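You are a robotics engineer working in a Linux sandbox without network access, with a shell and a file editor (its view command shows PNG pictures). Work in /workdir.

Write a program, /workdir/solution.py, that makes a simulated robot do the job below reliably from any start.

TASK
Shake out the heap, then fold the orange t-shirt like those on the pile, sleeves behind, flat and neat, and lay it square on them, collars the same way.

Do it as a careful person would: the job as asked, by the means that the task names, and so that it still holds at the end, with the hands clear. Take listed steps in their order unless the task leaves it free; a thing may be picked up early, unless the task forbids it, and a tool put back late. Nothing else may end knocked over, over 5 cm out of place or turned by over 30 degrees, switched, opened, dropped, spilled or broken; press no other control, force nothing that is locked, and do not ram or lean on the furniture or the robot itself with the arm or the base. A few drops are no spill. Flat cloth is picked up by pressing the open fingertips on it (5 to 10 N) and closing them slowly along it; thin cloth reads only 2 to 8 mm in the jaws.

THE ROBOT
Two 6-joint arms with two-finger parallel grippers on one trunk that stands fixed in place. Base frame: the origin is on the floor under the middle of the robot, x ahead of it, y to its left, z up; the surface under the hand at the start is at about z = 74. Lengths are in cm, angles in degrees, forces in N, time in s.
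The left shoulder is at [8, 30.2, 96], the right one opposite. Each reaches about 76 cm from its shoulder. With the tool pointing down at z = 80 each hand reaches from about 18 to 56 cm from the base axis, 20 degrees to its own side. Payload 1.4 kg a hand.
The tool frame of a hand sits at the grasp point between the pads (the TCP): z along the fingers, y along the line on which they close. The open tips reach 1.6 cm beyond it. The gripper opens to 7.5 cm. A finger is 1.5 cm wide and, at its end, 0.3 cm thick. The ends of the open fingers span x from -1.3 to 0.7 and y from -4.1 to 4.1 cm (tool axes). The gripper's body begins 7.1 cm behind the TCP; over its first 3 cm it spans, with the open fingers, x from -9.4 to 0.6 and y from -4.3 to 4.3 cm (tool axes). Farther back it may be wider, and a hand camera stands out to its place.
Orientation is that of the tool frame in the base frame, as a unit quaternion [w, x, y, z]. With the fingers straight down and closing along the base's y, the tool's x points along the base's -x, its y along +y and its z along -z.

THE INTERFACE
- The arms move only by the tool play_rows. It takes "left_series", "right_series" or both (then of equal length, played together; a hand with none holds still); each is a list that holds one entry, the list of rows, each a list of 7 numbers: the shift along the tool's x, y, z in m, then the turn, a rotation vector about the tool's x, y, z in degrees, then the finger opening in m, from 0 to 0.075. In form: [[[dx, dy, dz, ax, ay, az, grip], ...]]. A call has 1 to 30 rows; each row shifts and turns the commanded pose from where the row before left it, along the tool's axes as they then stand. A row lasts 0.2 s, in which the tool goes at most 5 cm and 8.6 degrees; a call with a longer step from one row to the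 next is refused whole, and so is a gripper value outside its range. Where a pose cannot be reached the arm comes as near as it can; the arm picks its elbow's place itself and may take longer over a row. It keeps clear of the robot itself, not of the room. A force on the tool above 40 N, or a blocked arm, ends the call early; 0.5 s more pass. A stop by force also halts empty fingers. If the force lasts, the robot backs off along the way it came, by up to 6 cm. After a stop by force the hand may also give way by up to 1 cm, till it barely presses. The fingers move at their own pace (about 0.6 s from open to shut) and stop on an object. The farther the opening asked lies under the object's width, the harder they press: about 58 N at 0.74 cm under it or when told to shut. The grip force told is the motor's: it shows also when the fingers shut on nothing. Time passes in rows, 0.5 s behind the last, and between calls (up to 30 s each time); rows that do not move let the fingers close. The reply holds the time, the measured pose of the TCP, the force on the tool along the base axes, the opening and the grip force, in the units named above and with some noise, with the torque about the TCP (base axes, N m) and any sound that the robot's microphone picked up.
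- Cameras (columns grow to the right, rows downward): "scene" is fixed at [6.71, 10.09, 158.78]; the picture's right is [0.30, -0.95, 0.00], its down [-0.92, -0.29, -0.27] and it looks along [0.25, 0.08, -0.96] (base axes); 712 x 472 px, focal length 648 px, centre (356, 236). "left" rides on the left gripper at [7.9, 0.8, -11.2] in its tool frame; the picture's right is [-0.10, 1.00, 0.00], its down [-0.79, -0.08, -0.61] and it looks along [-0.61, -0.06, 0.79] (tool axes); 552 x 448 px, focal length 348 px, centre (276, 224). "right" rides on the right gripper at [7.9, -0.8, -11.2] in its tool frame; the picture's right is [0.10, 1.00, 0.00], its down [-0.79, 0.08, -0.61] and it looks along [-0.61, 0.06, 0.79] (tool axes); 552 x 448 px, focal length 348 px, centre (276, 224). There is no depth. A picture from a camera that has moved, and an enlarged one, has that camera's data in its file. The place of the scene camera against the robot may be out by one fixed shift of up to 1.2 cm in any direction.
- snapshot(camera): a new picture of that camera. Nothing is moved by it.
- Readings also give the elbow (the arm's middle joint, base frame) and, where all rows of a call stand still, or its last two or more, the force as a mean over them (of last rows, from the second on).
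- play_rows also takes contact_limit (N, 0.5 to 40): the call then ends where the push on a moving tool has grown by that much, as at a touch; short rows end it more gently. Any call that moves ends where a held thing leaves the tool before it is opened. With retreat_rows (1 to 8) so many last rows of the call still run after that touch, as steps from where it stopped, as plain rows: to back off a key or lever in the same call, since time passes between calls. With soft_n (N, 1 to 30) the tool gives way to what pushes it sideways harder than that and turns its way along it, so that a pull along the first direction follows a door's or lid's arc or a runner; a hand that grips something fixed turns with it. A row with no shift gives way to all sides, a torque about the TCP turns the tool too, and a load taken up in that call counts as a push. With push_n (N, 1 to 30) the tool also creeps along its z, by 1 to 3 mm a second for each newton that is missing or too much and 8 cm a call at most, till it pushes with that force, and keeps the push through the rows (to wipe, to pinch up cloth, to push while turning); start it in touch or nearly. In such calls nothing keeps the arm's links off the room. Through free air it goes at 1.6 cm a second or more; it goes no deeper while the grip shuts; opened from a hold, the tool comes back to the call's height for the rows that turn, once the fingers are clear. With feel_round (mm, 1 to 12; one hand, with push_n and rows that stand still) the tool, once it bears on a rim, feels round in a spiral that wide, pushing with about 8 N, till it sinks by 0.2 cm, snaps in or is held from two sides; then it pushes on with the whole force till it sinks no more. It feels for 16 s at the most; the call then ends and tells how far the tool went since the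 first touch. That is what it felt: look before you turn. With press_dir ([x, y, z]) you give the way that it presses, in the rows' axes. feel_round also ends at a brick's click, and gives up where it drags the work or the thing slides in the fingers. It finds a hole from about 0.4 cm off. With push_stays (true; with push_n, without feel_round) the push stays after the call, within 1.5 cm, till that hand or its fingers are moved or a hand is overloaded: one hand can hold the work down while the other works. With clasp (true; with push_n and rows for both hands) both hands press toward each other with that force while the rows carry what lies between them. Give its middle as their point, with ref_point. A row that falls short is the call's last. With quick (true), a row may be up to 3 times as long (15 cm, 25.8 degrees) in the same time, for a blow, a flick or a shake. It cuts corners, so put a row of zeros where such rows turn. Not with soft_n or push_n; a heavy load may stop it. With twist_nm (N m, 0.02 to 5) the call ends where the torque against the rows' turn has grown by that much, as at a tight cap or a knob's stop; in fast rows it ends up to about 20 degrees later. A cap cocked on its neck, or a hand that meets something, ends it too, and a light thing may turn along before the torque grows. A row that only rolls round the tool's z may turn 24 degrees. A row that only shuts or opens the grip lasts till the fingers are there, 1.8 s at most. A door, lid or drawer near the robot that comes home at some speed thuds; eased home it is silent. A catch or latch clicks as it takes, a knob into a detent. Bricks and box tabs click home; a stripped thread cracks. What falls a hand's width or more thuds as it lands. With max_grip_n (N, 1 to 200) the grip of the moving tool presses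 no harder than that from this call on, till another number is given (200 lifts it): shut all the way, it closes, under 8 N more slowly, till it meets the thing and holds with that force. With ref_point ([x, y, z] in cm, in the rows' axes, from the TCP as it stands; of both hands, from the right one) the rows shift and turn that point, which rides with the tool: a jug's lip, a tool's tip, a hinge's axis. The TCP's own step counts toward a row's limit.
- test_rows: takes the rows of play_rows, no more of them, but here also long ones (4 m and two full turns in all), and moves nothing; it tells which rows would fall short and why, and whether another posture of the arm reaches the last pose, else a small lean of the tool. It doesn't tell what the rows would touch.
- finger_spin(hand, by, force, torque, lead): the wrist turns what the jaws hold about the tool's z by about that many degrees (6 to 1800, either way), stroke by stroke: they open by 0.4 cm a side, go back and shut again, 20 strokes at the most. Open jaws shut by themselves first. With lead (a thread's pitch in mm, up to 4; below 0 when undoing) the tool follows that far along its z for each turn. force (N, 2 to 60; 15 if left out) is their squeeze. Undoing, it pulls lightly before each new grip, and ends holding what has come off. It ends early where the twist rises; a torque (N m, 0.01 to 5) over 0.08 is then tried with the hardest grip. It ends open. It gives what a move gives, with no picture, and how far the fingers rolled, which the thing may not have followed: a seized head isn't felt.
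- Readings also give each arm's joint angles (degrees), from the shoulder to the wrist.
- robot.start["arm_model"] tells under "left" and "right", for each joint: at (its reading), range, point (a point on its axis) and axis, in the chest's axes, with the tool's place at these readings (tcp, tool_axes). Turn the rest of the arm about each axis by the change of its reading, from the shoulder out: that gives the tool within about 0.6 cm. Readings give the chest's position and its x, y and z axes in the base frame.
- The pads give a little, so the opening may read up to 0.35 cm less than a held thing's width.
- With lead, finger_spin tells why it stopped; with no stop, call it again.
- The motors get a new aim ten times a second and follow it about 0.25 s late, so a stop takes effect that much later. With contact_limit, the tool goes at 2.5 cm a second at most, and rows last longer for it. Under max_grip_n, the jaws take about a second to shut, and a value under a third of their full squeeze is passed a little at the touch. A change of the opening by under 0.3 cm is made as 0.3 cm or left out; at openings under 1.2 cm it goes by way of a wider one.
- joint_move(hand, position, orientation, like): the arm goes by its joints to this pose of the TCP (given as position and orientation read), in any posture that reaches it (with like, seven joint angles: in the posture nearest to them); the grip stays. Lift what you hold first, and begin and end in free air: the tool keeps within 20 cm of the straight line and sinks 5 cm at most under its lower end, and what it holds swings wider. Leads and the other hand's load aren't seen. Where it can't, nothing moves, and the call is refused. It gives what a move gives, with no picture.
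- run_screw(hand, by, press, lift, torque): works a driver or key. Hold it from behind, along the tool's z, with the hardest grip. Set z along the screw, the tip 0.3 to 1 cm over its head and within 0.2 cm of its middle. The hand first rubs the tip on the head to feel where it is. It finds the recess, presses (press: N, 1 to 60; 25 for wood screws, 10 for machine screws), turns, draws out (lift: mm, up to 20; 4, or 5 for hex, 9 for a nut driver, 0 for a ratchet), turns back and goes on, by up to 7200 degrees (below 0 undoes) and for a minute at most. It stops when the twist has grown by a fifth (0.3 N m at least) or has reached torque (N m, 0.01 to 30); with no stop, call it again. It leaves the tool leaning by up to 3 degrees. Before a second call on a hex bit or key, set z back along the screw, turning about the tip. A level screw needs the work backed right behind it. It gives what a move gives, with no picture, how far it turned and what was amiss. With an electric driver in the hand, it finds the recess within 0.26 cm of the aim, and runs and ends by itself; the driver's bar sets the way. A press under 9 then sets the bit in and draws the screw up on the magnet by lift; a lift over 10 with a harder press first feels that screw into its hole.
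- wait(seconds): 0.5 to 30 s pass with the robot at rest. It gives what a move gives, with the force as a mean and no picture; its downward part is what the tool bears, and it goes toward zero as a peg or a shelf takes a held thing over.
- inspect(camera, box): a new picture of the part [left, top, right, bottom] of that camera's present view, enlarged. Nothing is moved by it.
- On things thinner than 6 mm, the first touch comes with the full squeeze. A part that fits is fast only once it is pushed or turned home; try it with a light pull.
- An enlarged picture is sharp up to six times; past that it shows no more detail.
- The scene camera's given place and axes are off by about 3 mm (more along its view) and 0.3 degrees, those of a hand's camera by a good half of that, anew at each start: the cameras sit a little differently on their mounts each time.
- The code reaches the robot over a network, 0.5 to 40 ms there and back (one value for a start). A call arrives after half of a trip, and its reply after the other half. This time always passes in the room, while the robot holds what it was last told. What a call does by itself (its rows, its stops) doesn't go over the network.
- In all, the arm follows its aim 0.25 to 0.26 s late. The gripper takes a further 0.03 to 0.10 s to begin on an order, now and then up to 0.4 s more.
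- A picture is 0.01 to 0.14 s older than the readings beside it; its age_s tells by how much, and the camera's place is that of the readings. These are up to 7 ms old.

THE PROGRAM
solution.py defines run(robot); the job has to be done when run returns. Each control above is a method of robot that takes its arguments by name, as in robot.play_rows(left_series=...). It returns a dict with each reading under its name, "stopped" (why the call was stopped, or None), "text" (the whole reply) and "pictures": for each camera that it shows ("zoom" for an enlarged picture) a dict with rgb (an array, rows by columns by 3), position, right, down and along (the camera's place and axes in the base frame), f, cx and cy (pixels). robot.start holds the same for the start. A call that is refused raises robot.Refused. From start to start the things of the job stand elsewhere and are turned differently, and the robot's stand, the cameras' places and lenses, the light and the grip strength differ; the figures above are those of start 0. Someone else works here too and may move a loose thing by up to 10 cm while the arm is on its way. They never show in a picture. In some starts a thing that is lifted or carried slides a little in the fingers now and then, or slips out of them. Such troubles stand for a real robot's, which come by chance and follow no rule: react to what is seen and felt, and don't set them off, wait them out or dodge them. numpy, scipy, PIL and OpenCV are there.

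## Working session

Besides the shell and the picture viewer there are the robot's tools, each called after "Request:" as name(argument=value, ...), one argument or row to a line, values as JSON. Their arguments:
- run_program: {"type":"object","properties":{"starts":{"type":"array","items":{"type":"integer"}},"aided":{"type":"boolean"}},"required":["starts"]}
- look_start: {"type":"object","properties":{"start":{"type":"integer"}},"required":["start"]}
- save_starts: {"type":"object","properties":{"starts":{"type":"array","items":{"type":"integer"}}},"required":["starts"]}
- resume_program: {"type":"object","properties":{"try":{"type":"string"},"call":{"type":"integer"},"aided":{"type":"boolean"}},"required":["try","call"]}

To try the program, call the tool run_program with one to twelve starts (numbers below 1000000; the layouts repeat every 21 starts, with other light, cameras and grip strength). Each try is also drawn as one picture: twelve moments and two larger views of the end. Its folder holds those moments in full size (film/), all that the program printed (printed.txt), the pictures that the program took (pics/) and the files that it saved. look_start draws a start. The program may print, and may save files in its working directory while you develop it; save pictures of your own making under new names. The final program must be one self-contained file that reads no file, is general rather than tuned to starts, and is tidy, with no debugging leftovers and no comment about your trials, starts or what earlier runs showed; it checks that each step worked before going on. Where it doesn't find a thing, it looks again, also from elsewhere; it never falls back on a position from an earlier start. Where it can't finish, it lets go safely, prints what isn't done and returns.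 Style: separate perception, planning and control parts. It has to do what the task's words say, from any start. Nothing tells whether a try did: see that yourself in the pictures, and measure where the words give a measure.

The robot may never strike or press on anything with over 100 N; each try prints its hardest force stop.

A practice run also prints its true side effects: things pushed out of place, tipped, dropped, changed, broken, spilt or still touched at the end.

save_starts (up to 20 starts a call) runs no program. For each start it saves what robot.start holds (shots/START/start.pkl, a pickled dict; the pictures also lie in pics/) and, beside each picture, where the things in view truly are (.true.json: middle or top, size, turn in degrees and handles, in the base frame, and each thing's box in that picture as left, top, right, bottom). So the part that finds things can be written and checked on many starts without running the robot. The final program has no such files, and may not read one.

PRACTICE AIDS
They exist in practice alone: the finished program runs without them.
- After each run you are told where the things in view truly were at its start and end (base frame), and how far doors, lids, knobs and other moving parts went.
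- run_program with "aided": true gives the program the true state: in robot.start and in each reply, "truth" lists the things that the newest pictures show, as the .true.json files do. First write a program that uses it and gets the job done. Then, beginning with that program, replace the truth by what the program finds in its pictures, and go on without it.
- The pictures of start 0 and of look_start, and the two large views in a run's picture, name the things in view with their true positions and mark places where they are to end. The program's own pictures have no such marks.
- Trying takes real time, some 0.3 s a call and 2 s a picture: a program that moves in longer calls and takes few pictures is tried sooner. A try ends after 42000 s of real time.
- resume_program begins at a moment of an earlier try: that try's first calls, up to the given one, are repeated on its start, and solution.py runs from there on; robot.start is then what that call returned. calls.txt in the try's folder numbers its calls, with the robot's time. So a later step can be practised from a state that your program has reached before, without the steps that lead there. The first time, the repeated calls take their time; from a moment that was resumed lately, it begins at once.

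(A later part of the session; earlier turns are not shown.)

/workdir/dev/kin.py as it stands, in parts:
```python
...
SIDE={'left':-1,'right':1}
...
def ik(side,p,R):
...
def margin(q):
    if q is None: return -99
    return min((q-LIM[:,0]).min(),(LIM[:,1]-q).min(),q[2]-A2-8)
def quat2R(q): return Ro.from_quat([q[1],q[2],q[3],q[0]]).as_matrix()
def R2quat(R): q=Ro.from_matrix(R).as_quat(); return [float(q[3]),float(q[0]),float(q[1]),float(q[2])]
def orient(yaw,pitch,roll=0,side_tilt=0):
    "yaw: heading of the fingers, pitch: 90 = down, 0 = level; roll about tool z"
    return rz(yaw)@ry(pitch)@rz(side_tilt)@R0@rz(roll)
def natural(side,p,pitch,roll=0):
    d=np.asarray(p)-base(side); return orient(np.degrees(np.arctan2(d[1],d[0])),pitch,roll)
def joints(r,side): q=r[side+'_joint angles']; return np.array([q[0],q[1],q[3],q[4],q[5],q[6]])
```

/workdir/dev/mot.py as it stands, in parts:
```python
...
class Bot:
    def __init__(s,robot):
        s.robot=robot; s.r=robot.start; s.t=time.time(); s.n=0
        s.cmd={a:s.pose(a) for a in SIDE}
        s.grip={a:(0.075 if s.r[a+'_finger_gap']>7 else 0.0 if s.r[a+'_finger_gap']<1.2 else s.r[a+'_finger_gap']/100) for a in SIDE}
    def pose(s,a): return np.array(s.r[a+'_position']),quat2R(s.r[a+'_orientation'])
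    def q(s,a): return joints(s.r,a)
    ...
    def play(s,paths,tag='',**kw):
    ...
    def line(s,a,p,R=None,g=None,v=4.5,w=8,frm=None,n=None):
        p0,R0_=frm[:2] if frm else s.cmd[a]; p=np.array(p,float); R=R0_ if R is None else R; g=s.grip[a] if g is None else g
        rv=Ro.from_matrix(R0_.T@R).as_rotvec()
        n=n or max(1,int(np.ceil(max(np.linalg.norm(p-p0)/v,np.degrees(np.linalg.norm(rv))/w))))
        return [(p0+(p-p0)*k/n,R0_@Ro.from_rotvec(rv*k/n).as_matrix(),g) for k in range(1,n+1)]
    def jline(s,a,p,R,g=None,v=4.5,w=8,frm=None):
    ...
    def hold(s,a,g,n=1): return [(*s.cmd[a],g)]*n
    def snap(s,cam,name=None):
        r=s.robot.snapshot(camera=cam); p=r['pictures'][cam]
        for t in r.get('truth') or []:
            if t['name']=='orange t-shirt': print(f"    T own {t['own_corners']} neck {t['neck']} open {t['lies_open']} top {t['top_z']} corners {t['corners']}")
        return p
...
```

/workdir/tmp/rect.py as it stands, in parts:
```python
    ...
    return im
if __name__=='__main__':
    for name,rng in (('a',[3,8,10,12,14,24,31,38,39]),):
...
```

Request:
run_program(
  starts=[0],
  aided=true,
)

```text
start 0: the program ran to its end; ended at 24 s after 17 calls; force stops 0; side effects: promo tee is still touched; picture: runs/005_start0/film.png
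truly, at the start (base frame, cm): orange t-shirt middle [32.4, 16.4, 78.6], its own corners (two of the hem, then the upper outer ends) [[42.2, 12.1, 74.2], [39.0, 14.0, 74.1], [42.0, 20.3, 77.0], [41.9, 18.9, 74.4]], the middle of its top edge [26.6, 18.5, 81.9], 12% lying open
truly, at the end (base frame, cm): orange t-shirt middle [46.6, 12.7, 127.4], its own corners (two of the hem, then the upper outer ends) [[57.5, 7.8, 109.7], [44.7, 13.2, 94.4], [45.2, 15.6, 103.8], [51.5, 9.3, 144.6]], the middle of its top edge [49.9, 14.3, 137.9], 7% lying open; folded orange t-shirt middle [47.3, -39.5, 77.9], turned -107.0 degrees; folded orange t-shirt middle [46.9, -38.7, 76.0], turned -109.0 degrees; shirt board middle [47.2, -39.2, 74.5], turned -108.0 degrees
0.03  0.58] 0.4deg F [0.2, 0.1, 2.4] gap 0.8 gf 14.3
    r [ 37.5 -40.  110. ] err [-0.47 -0.04  0.02] 1.2deg F [2.5, -0.1, 3.3] gap 7.5 gf 0.0
    T own [[42.3, 12.0, 74.2], [39.0, 14.0, 74.1], [41.9, 20.3, 77.2], [42.0, 19.0, 74.3]] neck [26.3, 18.8, 80.6] open 0.12
[up] real 15.7 clock 14.9 stop None
    l [31.4 15.8 96.2] err [ 0.35 -0.24 -0.79] 0.8deg F [-0.5, 0.7, -1.3] gap 0.76 gf 12.7
    r [ 37.5 -40.  110. ] err [-0.47 -0.04  0.02] 1.2deg F [2.6, -0.1, 3.4] gap 7.5 gf 0.0
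    T own [[42.3, 12.0, 74.2], [39.0, 14.0, 74.2], [42.1, 20.5, 76.8], [42.1, 15.6, 83.3]] neck [29.8, 19.9, 84.4] open 0.12
    T own [[42.3, 12.0, 74.2], [39.0, 14.0, 74.2], [42.1, 20.5, 76.8], [42.1, 15.7, 83.3]] neck [29.6, 19.8, 84.4] open 0.12 top 98.7 corners [[42.1, 6.3, 75.5], [40.1, 25.8, 74.5], [27.6, 29.1, 74.8], [22.0, 12.8, 82.5]]
    T own [[42.3, 12.0, 74.2], [39.0, 14.0, 74.2], [42.1, 20.5, 76.8], [41.8, 16.0, 83.3]] neck [29.5, 19.9, 84.4] open 0.12 top 98.8 corners [[42.1, 6.3, 75.5], [40.1, 25.8, 74.5], [27.7, 29.2, 74.9], [21.9, 13.1, 82.5]]
[lift] real 38.8 clock 18.7 stop None
    l [ 43.6  15.4 149.3] err [ 1.58 -0.56 -2.71] 5.8deg F [0.6, 0.0, -2.7] gap 0.76 gf 12.4
    r [ 37.5 -40.  110. ] err [-0.47 -0.05  0.02] 1.2deg F [2.3, -0.2, 3.0] gap 7.5 gf 0.1
    T own [[58.7, 7.9, 109.8], [45.8, 12.6, 94.5], [45.7, 14.8, 103.5], [51.8, 9.4, 144.4]] neck [49.8, 14.5, 137.6] open 0.07
2.1741442650282465 [ 41.01499714 -34.31996222 117.4375525 ]
[look] real 38.9 clock 23.7 stop None
    l [ 43.5  15.5 149.6] err [ 1.47 -0.51 -2.39] 5.1deg F [-0.7, -0.4, -4.8] gap 0.76 gf 12.3
    r [ 41.9 -34.8 117. ] err [ 0.86 -0.45 -0.48] 3.8deg F [2.9, -2.4, 1.4] gap 7.5 gf 0.1
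    T own [[57.4, 7.9, 109.7], [44.5, 13.3, 94.4], [45.0, 15.6, 103.8], [51.5, 9.3, 144.6]] neck [49.8, 14.3, 137.9] open 0.07
    T own [[57.4, 7.9, 109.7], [44.5, 13.3, 94.4], [45.1, 15.6, 103.8], [51.5, 9.3, 144.6]] neck [49.9, 14.3, 137.9] open 0.07 top 153.6 corners [[36.6, 6.0, 103.3], [57.4, 7.9, 109.7], [49.4, 19.2, 152.2], [34.3, 11.5, 100.4]]
    T own [[57.5, 7.9, 109.7], [44.6, 13.3, 94.4], [45.1, 15.6, 103.8], [51.5, 9.3, 144.6]] neck [49.9, 14.3, 137.9] open 0.07 top 153.6 corners [[36.6, 6.0, 103.3], [57.5, 7.9, 109.7], [49.4, 19.2, 152.2], [34.3, 11.5, 100.4]]
    T own [[57.5, 7.8, 109.7], [44.6, 13.2, 94.4], [45.1, 15.6, 103.8], [51.5, 9.3, 144.6]] neck [49.9, 14.3, 137.9] open 0.07 top 153.6 corners [[36.6, 6.0, 103.3], [57.5, 7.8, 109.7], [49.4, 19.2, 152.2], [34.4, 11.5, 100.4]]
```

```bash
cd /workdir; cut -c1-150 runs/005_start0/printed.txt | grep -v '    T' | head -60; ls runs/005_start0/pics; cat > dev/mont.py <<'E'
import sys, glob, cv2, numpy as np, os
def mont(files,out,cols=3,w=640):
    ims=[]
    for f in files:
        im=cv2.imread(f); h=int(w*0.75); s=min(w/im.shape[1],h/im.shape[0]); im=cv2.resize(im,None,fx=s,fy=s,interpolation=cv2.INTER_AREA if s<1 else cv2.INTER_CUBIC)
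        c=np.zeros((h,w,3),np.uint8); c[:min(h,im.shape[0]),:min(w,im.shape[1])]=im[:h,:w]
        cv2.putText(c,os.path.basename(f)[:-4],(4,16),0,.55,(0,0,0),3); cv2.putText(c,os.path.basename(f)[:-4],(4,16),0,.55,(255,255,255),1); ims.append(c)
    while len(ims)%cols: ims.append(np.zeros_like(ims[0]))
    cv2.imwrite(out,np.vstack([np.hstack(ims[k:k+cols]) for k in range(0,len(ims),cols)]))
if __name__=='__main__':
    cols=int(sys.argv[1]); w=int(sys.argv[2]); mont(sys.argv[3:],'/workdir/tmp/m.png',cols,w)
E
python3 dev/mont.py 3 600 $(ls runs/005_start0/pics/*.png | grep -v 000_)
```

```text
[right away] real 1.5 clock 2.8 stop None
    l [23.4 31.9 99.4] err [0. 0. 0.] 0.1deg F [-0.1, -0.5, 0.2] gap 7.5 gf 0.2
    r [ 37.6 -40.  110.1] err [-0.44  0.    0.08] 2.0deg F [2.4, -0.2, 3.6] gap 7.5 gf 0.1
[tiny] real 0.4 clock 3.5 stop None
    l [23.4 31.9 99.4] err [-0.09  0.    0.  ] 0.1deg F [-0.1, -0.1, -1.3] gap 7.5 gf 0.0
    r [ 37.6 -40.  110.1] err [-0.44 -0.04  0.07] 1.2deg F [3.6, -1.1, 3.7] gap 7.5 gf 0.1
[tiny] real 0.4 clock 4.3 stop None
    l [23.4 31.9 99.3] err [-0.18  0.02 -0.01] 0.1deg F [-2.0, 0.1, -0.9] gap 7.5 gf 0.1
    r [ 37.6 -40.  110.1] err [-0.44 -0.04  0.06] 1.2deg F [2.9, -0.9, 4.1] gap 7.5 gf 0.0
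[tiny] real 0.4 clock 5.0 stop None
    l [23.4 31.9 99.3] err [-0.28 -0.01 -0.04] 0.1deg F [-2.5, 0.4, -2.1] gap 7.5 gf 0.1
    r [ 37.6 -40.  110.1] err [-0.44 -0.04  0.06] 1.2deg F [3.6, -0.8, 3.9] gap 7.5 gf 0.2
[above] real 1.5 clock 6.6 stop None
    l [30.6 16.1 95. ] err [-0.4   0.14  0.03] 1.0deg F [-3.2, 0.7, -2.5] gap 7.5 gf 0.2
    r [ 37.6 -40.  110. ] err [-0.45 -0.04  0.05] 1.2deg F [3.4, -1.1, 3.8] gap 7.5 gf 0.1
[down] real 5.5 clock 8.0 stop None
    l [30.3 16.3 83.7] err [-0.71  0.3   0.74] 0.9deg F [-0.2, -0.3, 1.8] gap 7.5 gf 0.1
    r [ 37.6 -40.  110. ] err [-0.45 -0.04  0.05] 1.2deg F [3.8, -0.6, 3.4] gap 7.5 gf 0.1
[close] real 63.1 clock 13.6 stop None
    l [30.7 16.  83.6] err [-0.28  0.03  0.58] 0.4deg F [0.2, 0.1, 2.4] gap 0.8 gf 14.3
    r [ 37.5 -40.  110. ] err [-0.47 -0.04  0.02] 1.2deg F [2.5, -0.1, 3.3] gap 7.5 gf 0.0
[up] real 15.7 clock 14.9 stop None
    l [31.4 15.8 96.2] err [ 0.35 -0.24 -0.79] 0.8deg F [-0.5, 0.7, -1.3] gap 0.76 gf 12.7
    r [ 37.5 -40.  110. ] err [-0.47 -0.04  0.02] 1.2deg F [2.6, -0.1, 3.4] gap 7.5 gf 0.0
[lift] real 38.8 clock 18.7 stop None
    l [ 43.6  15.4 149.3] err [ 1.58 -0.56 -2.71] 5.8deg F [0.6, 0.0, -2.7] gap 0.76 gf 12.4
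    r [ 37.5 -40.  110. ] err [-0.47 -0.05  0.02] 1.2deg F [2.3, -0.2, 3.0] gap 7.5 gf 0.1
2.1741442650282465 [ 41.01499714 -34.31996222 117.4375525 ]
[look] real 38.9 clock 23.7 stop None
    l [ 43.5  15.5 149.6] err [ 1.47 -0.51 -2.39] 5.1deg F [-0.7, -0.4, -4.8] gap 0.76 gf 12.3
    r [ 41.9 -34.8 117. ] err [ 0.86 -0.45 -0.48] 3.8deg F [2.9, -2.4, 1.4] gap 7.5 gf 0.1
000_left.json
000_left.png
000_right.json
000_right.png
000_scene.json
000_scene.png
006_right.json
006_right.png
009_left.json
009_left.png
013_scene.json
013_scene.png
014_left.json
014_left.png
018_scene.json
018_scene.png
019_right.json
019_right.png
020_left.json
020_left.png
```

View /workdir/tmp/m.png

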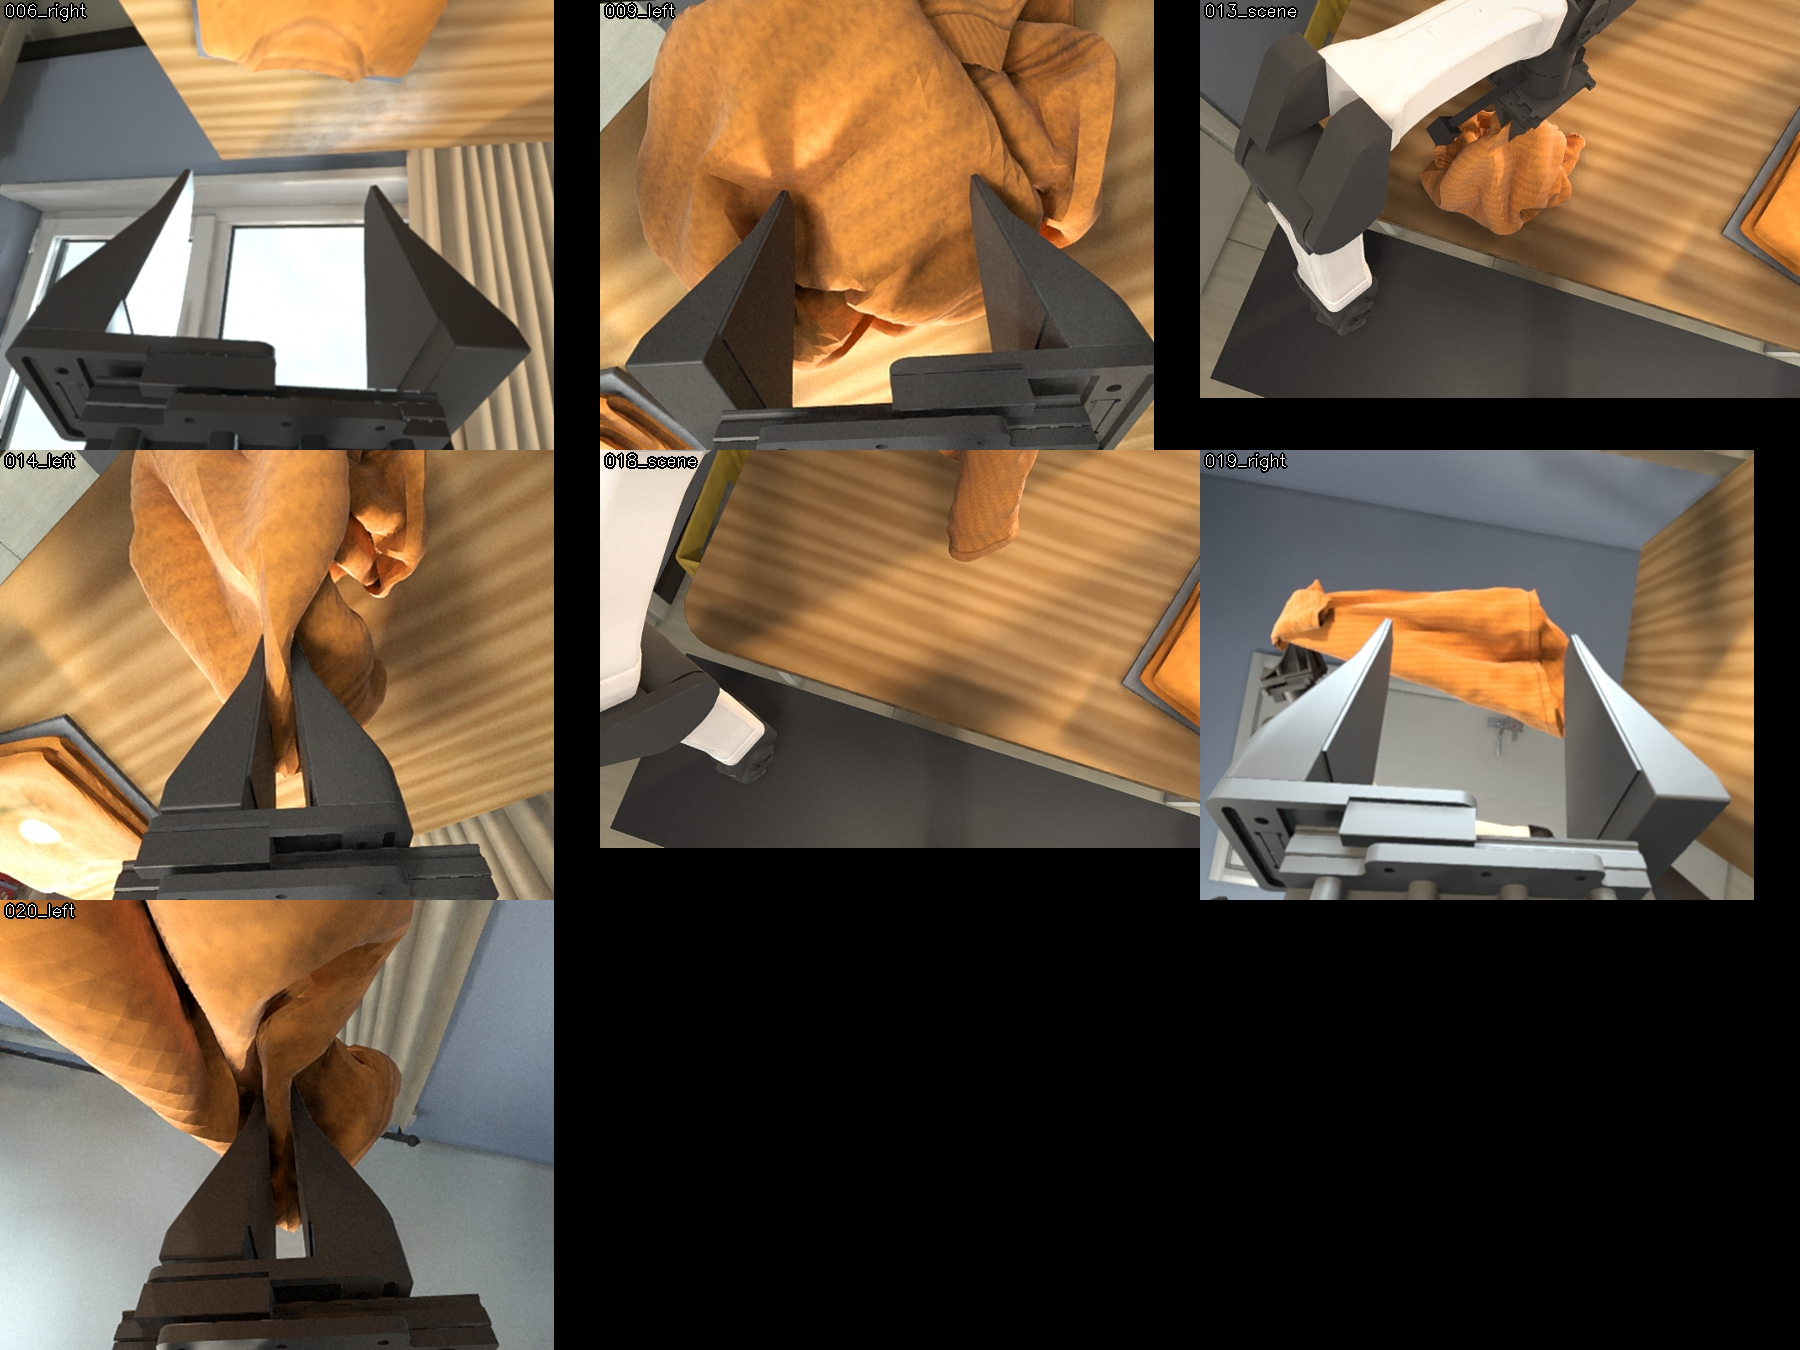

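```bash
cd /workdir && cat >> dev/mot.py <<'E'
def shirt(b):
    for r in (b.r,):
        for t in r.get('truth') or []:
            if t['name']=='orange t-shirt': return t
    for cam in ('scene','left','right'):
        r=b.robot.snapshot(camera=cam)
        for t in r.get('truth') or []:
            if t['name']=='orange t-shirt': return t
def zoom(b,cam,pic,P,half):
    d=np.array(P)-pic['position']; z=d@pic['along']; u=pic['cx']+pic['f']*(d@pic['right'])/z; v=pic['cy']+pic['f']*(d@pic['down'])/z
    h=half*pic['f']/z; H,W=pic['rgb'].shape[:2]
    box=[int(max(0,u-h*W/H)),int(max(0,v-h)),int(min(W,u+h*W/H)),int(min(H,v+h))]
    try: return b.robot.inspect(camera=cam,box=box)['pictures']['zoom']
    except b.robot.Refused as e: print('zoom refused',e)
E
cat > solution.py <<'E'
import sys; sys.path.insert(0,'/workdir/dev')
from mot import *
def run(robot):
    print('wall',time.time())
    b=Bot(robot); L,Rr='left','right'
    T=shirt(b); c=np.array(T['centre'])
    zoom(b,'scene',robot.start['pictures']['scene'],c,13)
    p=[35,-35,110]; p2=np.array([c[0],c[1],95])
    b.play({Rr:b.jline(Rr,p,natural(Rr,p,40)),L:b.jline(L,p2,natural(L,p2,90))},'above')
    path=b.line(L,[c[0],c[1],T['top_z']-6],v=3)
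    b.play({L:path+[(path[-1][0]+[0,0,-.1*k],path[-1][1],0.0) for k in range(1,5)]},'down+close')
    path=b.line(L,[c[0],c[1],97])
    p=np.array([42,10,125]); path+=b.jline(L,p,natural(L,p,30),frm=path[-1])
    p=np.array([42,10,152]); path+=b.jline(L,p,natural(L,p,-30),frm=path[-1])
    p=[28,-28,105]
    b.play({L:path,Rr:b.jline(Rr,p,orient(60,20))},'lift')
    b.snap('right')
    T=shirt(b); own=np.array(T['own_corners']); k=int(np.argmin(own[:2,2])); g=own[k]+[0,0,1.5]
    R=natural(Rr,g,15); z=R[:,2]
    path=b.jline(Rr,g-12*z,R)
    b.play({Rr:path},'pre'); b.snap('right')
    T=shirt(b); own=np.array(T['own_corners']); g=own[k]+[0,0,1.5]
    path=b.line(Rr,g+1*z,R,v=3)
    b.play({Rr:path+[(path[-1][0]+.1*i*z,R,0.0) for i in range(1,5)]},'grasp'); b.snap('right')
    p=np.array([40,28,115]); pr=np.array([42,-3,125])
    b.play({L:b.jline(L,p,natural(L,p,40)),Rr:b.jline(Rr,pr,natural(Rr,pr,20))},'swap')
    p=np.array([28,36,115]); pr=np.array([42,0,155])
    b.play({L:b.hold(L,0.075,3)+b.jline(L,p,orient(-50,10),g=0.075),Rr:b.hold(Rr,0.0,3)+b.jline(Rr,pr,natural(Rr,pr,-38))},'release')
    b.snap('left'); b.snap('scene')
    T=shirt(b); own=np.array(T['own_corners']); g=own[1-k]+[0,0,1]
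    R=natural(L,g,15); z=R[:,2]
    b.play({L:b.jline(L,g-12*z,R)},'pre'); b.snap('left')
    T=shirt(b); own=np.array(T['own_corners']); g=own[1-k]+[0,0,1]
    path=b.line(L,g+1*z,R,v=3)
    b.play({L:path+[(path[-1][0]+.1*i*z,R,0.0) for i in range(1,5)]},'grasp'); b.snap('left')
    pl=np.array([50,32,140]); pr=np.array([50,-10,140])
    b.play({L:b.jline(L,pl,natural(L,pl,-10)),Rr:b.jline(Rr,pr,natural(Rr,pr,-12))},'spread')
    b.snap('scene'); b.snap('left'); b.snap('right')
    print('wall',time.time())
E
```

```text
(no output)
```

Request:
run_program(
  starts=[3,5,9],
  aided=true,
)

```text
start 3: the program crashed; ended at 5 s after 3 calls; force stops 0; side effects: promo tee is still touched; picture: runs/006_start3/film.png
truly, at the start (base frame, cm): orange t-shirt middle [31.4, 23.5, 78.1], its own corners (two of the hem, then the upper outer ends) [[21.9, 22.2, 74.9], [32.2, 25.7, 74.1], [22.7, 12.8, 74.8], [23.8, 29.9, 74.1]], the middle of its top edge [42.0, 20.1, 74.4], 12% lying open; folded orange t-shirt middle [49.6, -30.2, 77.9], turned -73.0 degrees; folded orange t-shirt middle [48.8, -29.8, 76.0], turned -76.0 degrees; shirt board middle [49.4, -30.0, 74.5], turned -75.0 degrees
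truly, at the end (base frame, cm): orange t-shirt middle [31.8, 23.5, 77.6], its own corners (two of the hem, then the upper outer ends) [[21.9, 22.2, 74.9], [32.2, 25.7, 74.1], [22.9, 12.7, 74.8], [23.8, 30.0, 74.1]], the middle of its top edge [42.1, 20.0, 74.4], 12% lying open; folded orange t-shirt middle [49.6, -30.2, 77.9], turned -73.0 degrees; folded orange t-shirt middle [48.8, -29.8, 76.0], turned -76.0 degrees; shirt board middle [49.4, -30.0, 74.5], turned -75.0 degrees
wall 1798803878.0052643
[above] real 1.8 clock 2.1 stop None
    l [31.2 23.4 94.7] err [-0.19 -0.09 -0.3 ] 1.3deg F [4.1, -0.8, 1.1] gap 7.5 gf 0.0
    r [ 34.9 -34.9 110.4] err [-0.14  0.08  0.4 ] 0.3deg F [1.3, 1.3, 3.0] gap 7.5 gf 0.0
    T own [[21.9, 22.2, 74.9], [32.2, 25.7, 74.1], [22.7, 12.8, 74.8], [23.8, 29.9, 74.1]] neck [42.0, 20.1, 74.4] open 0.12
[down+close] real 20.0 clock 4.6 stop None
    l [31.3 23.4 81.3] err [-0.09 -0.13  0.49] 0.6deg F [-1.4, -0.8, 2.4] gap 1.01 gf 22.6
    r [ 34.8 -34.9 110.1] err [-0.15  0.07  0.1 ] 0.4deg F [1.4, 0.7, 2.8] gap 7.5 gf 0.0
    T own [[21.9, 22.2, 74.9], [32.2, 25.7, 74.1], [22.9, 12.7, 74.8], [23.8, 30.0, 74.1]] neck [42.1, 20.0, 74.4] open 0.12
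Traceback (most recent call last):
  File "solution.py", line 16, in run
    b.play({L:path,Rr:b.jline(Rr,p,orient(60,20))},'lift')
                      ~~~~~~~^^^^^^^^^^^^^^^^^^^^
  File "/workdir/dev/mot.py", line 47, in jline
    assert margin(q1)>-0.5,(a,p,q1)
           ^^^^^^^^^^^^^^^
AssertionError: ('right', [28, -28, 105], array([ -34.403408  ,  -16.68276842,  118.68446557,   89.91002501,
         20.45961117, -102.68853229]))

start 5: the program crashed; ended at 5 s after 3 calls; force stops 0; side effects: promo tee is still touched; picture: runs/006_start5/film.png
truly, at the start (base frame, cm): orange t-shirt middle [27.6, 20.5, 78.1], its own corners (two of the hem, then the upper outer ends) [[37.1, 21.8, 74.9], [26.8, 18.3, 74.1], [36.3, 31.2, 74.8], [35.2, 14.1, 74.1]], the middle of its top edge [17.0, 23.9, 74.4], 12% lying open; folded orange t-shirt middle [46.4, -31.7, 77.9], turned -77.0 degrees; folded orange t-shirt middle [45.7, -31.3, 76.0], turned -79.0 degrees; shirt board middle [46.2, -31.5, 74.5], turned -78.0 degrees
truly, at the end (base frame, cm): orange t-shirt middle [27.9, 20.4, 77.7], its own corners (two of the hem, then the upper outer ends) [[37.2, 21.8, 74.9], [26.8, 18.3, 74.1], [36.3, 31.2, 74.8], [35.2, 14.0, 74.1]], the middle of its top edge [17.0, 23.9, 74.4], 11% lying open; folded orange t-shirt middle [46.4, -31.7, 77.9], turned -77.0 degrees; folded orange t-shirt middle [45.7, -31.3, 76.0], turned -79.0 degrees; shirt board middle [46.2, -31.5, 74.5], turned -78.0 degrees
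wall 1798803878.0742667
[above] real 1.8 clock 2.0 stop None
    l [27.5 20.6 95.6] err [-0.08  0.08  0.56] 0.8deg F [-0.5, 0.8, 1.7] gap 7.5 gf 0.0
    r [ 34.8 -35.  110.5] err [-0.19  0.01  0.47] 0.6deg F [0.1, 1.9, 3.4] gap 7.5 gf 0.0
    T own [[37.1, 21.8, 74.9], [26.8, 18.3, 74.1], [36.3, 31.2, 74.8], [35.2, 14.1, 74.1]] neck [17.0, 23.9, 74.4] open 0.12
[down+close] real 25.5 clock 4.8 stop None
    l [27.5 20.4 81.3] err [-0.06 -0.06  0.5 ] 0.5deg F [-0.4, 0.7, 3.1] gap 0.93 gf 56.4
    r [ 34.8 -35.  110.3] err [-0.19 -0.01  0.31] 0.5deg F [0.4, 0.4, 1.8] gap 7.5 gf 0.0
    T own [[37.2, 21.8, 74.9], [26.8, 18.3, 74.1], [36.3, 31.2, 74.8], [35.2, 14.0, 74.1]] neck [17.0, 23.9, 74.4] open 0.11
Traceback (most recent call last):
  File "solution.py", line 16, in run
    b.play({L:path,Rr:b.jline(Rr,p,orient(60,20))},'lift')
                      ~~~~~~~^^^^^^^^^^^^^^^^^^^^
  File "/workdir/dev/mot.py", line 47, in jline
    assert margin(q1)>-0.5,(a,p,q1)
           ^^^^^^^^^^^^^^^
AssertionError: ('right', [28, -28, 105], array([ -34.403408  ,  -16.68276842,  118.68446557,   89.91002501,
         20.45961117, -102.68853229]))

start 9: the program crashed; ended at 5 s after 3 calls; force stops 0; side effects: promo tee is still touched; picture: runs/006_start9/film.png
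truly, at the start (base frame, cm): orange t-shirt middle [31.6, 17.6, 78.6], its own corners (two of the hem, then the upper outer ends) [[21.8, 21.9, 74.2], [25.0, 20.0, 74.1], [22.0, 13.7, 77.0], [22.1, 15.1, 74.4]], the middle of its top edge [37.4, 15.5, 81.9], 12% lying open; folded orange t-shirt middle [49.4, -35.4, 77.9], turned -109.0 degrees; folded orange t-shirt middle [49.0, -34.6, 76.0], turned -111.0 degrees; shirt board middle [49.4, -35.1, 74.5], turned -110.0 degrees
truly, at the end (base frame, cm): orange t-shirt middle [31.9, 17.4, 77.9], its own corners (two of the hem, then the upper outer ends) [[21.7, 22.0, 74.2], [25.0, 20.0, 74.1], [22.2, 13.4, 77.4], [21.9, 15.0, 74.3]], the middle of its top edge [38.6, 14.8, 80.0], 13% lying open; folded orange t-shirt middle [49.4, -35.4, 77.9], turned -109.0 degrees; folded orange t-shirt middle [49.0, -34.6, 76.0], turned -111.0 degrees; shirt board middle [49.4, -35.1, 74.5], turned -110.0 degrees
wall 1798803876.5603387
[above] real 1.8 clock 2.0 stop None
    l [30.7 17.8 95. ] err [-0.94  0.25  0.03] 1.2deg F [-2.5, 1.5, -1.4] gap 7.5 gf 0.0
    r [ 34.7 -34.9 110.5] err [-0.32  0.12  0.54] 0.7deg F [0.1, 1.3, 4.1] gap 7.5 gf 0.1
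    T own [[21.8, 21.9, 74.2], [25.0, 20.0, 74.1], [22.0, 13.7, 77.0], [22.1, 15.1, 74.4]] neck [37.4, 15.5, 81.9] open 0.12
[down+close] real 25.7 clock 4.9 stop None
    l [31.9 17.3 82.3] err [ 0.26 -0.29  0.59] 0.9deg F [-1.7, 0.3, 1.9] gap 0.74 gf 20.4
    r [ 34.7 -34.9 110.3] err [-0.28  0.1   0.32] 0.7deg F [0.8, 0.8, 3.1] gap 7.5 gf 0.0
    T own [[21.7, 22.0, 74.2], [25.0, 20.0, 74.1], [22.2, 13.4, 77.4], [21.9, 15.0, 74.3]] neck [38.6, 14.8, 80.0] open 0.13
Traceback (most recent call last):
  File "solution.py", line 16, in run
    b.play({L:path,Rr:b.jline(Rr,p,orient(60,20))},'lift')
                      ~~~~~~~^^^^^^^^^^^^^^^^^^^^
  File "/workdir/dev/mot.py", line 47, in jline
    assert margin(q1)>-0.5,(a,p,q1)
           ^^^^^^^^^^^^^^^
AssertionError: ('right', [28, -28, 105], array([ -34.403408  ,  -16.68276842,  118.68446557,   89.91002501,
         20.45961117, -102.68853229]))
```

```bash
cd /workdir && cat >> dev/mot.py <<'E'
def fit(a,p,R,m=3):
    "nearest feasible orientation to R at p"
    if margin(ik(a,p,R))>m: return R
    rng=np.random.default_rng(0); dirs=rng.normal(size=(150,3)); dirs/=np.linalg.norm(dirs,axis=1)[:,None]
    for ang in range(3,120,3):
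        c=[(margin(ik(a,p,M)),i,M) for i,M in enumerate(Ro.from_rotvec(dirs*np.radians(ang)).as_matrix()@R)]
        best=max(c,key=lambda t:t[0])
        if best[0]>m: return best[2]
    raise RuntimeError(f'unreachable {a} {p}')
_jl=Bot.jline
def jline(s,a,p,R,**kw): return _jl(s,a,p,fit(a,p,R),**kw)
Bot.jline=jline
E
cat > dev/mock.py <<'E'
import sys, pickle, json, glob, runpy, numpy as np
sys.path.insert(0,'/workdir/dev')
from kin import *
class Refused(Exception): pass
class Mock:
    Refused=Refused
    def __init__(s,i):
        s.start=pickle.load(open(f'/workdir/shots/{i}/start.pkl','rb'))
        s.truth=json.load(open(f'/workdir/shots/{i}/pics/000_scene.true.json'))['things']; s.start['truth']=s.truth
        s.cmd={a:[np.array(s.start[a+'_position']),quat2R(s.start[a+'_orientation']),0.075] for a in SIDE}; s.clock=0; s.minm=99
    def reply(s):
        r=dict(s.start); r['pictures']={}; r['text']=''; r['clock']=round(s.clock,1)
        for a,(p,R,g) in s.cmd.items():
            q=ik(a,p,R); r[a+'_position']=list(p); r[a+'_orientation']=R2quat(R); r[a+'_finger_gap']=max(g*100,0.6)
            if q is not None: r[a+'_joint angles']=[q[0],q[1],0,*q[2:]]
        return r
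    def play_rows(s,left_series=None,right_series=None,quick=False,**kw):
        for a,ser in (('left',left_series),('right',right_series)):
            if ser is None: continue
            rows=ser[0]; assert 1<=len(rows)<=30; k=3 if quick else 1
            for i,row in enumerate(rows):
                roll=abs(row[3])+abs(row[4])<1e-6
                if np.linalg.norm(row[:3])>.05*k+1e-9 or np.linalg.norm(row[3:6])>(24 if roll and not quick else 8.6*k) or not 0<=row[6]<=.075: raise Refused(f'{a} {row}')
                p,R,_=s.cmd[a]; s.cmd[a]=[p+R@np.array(row[:3])*100,R@Ro.from_rotvec(np.radians(row[3:6])).as_matrix(),row[6]]
                m=margin(ik(a,*s.cmd[a][:2]))
                if m<0: print(f'MOCK: {a} row {i} out of reach {np.round(s.cmd[a][0],1)} margin {m:.1f}')
        s.clock+=.2*len(rows)+.5
        return s.reply()
    def wait(s,seconds): s.clock+=seconds; return s.reply()
    def snapshot(s,camera): return {'pictures':{camera:s.start['pictures'][camera]},'truth':s.truth}
    def inspect(s,camera,box): return {'pictures':{'zoom':s.start['pictures'][camera]},'truth':s.truth}
if __name__=='__main__':
    for i in sys.argv[1:]:
        runpy.run_path('/workdir/solution.py')['run'](Mock(int(i)))
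E
python3 - <<'E'
s=open('/workdir/solution.py').read()
s=s.replace("p=[28,-28,105]","p=[34,-26,105]").replace("p=np.array([28,36,115])","p=np.array([34,32,115])")
s=s.replace("R=natural(Rr,g,15);","R=fit(Rr,g,natural(Rr,g,15));").replace("R=natural(L,g,15);","R=fit(L,g,natural(L,g,15));")
open('/workdir/solution.py','w').write(s)
E
python3 dev/mock.py 3 | grep -v '^    [lrT]'
```

```text
wall 1798804009.9366763
[above] real 0.0 clock 1.9 stop None
    ! 
[down+close] real 0.0 clock 4.2 stop None
    ! 
[lift] real 0.0 clock 8.7 stop None
    ! 
[pre] real 0.0 clock 12.0 stop None
    ! 
[grasp] real 0.0 clock 14.3 stop None
    ! 
[swap] real 0.0 clock 17.8 stop None
    ! 
[release] real 0.0 clock 21.1 stop None
    ! 
[pre] real 0.1 clock 24.2 stop None
    ! 
MOCK: left row 2 out of reach [19.6 25.6 76.5] margin -0.1
MOCK: left row 4 out of reach [22.5 21.4 75.8] margin -0.9
MOCK: left row 5 out of reach [22.5 21.3 75.7] margin -6.5
MOCK: left row 6 out of reach [22.6 21.2 75.7] margin -12.8
MOCK: left row 7 out of reach [22.6 21.1 75.7] margin -18.7
MOCK: left row 8 out of reach [22.7 21.1 75.7] margin -24.0
[grasp] real 0.0 clock 26.5 stop None
    ! 
MOCK: left row 0 out of reach [24.2 22.  74. ] margin -19.6
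MOCK: left row 1 out of reach [25.9 23.  72.6] margin -15.1
MOCK: left row 2 out of reach [27.9 24.1 71.4] margin -10.7
MOCK: left row 3 out of reach [30.1 25.2 70.5] margin -6.3
MOCK: left row 4 out of reach [32.5 26.4 69.8] margin -1.8
[spread] real 0.0 clock 33.0 stop None
    ! 
wall 1798804010.1802235
```

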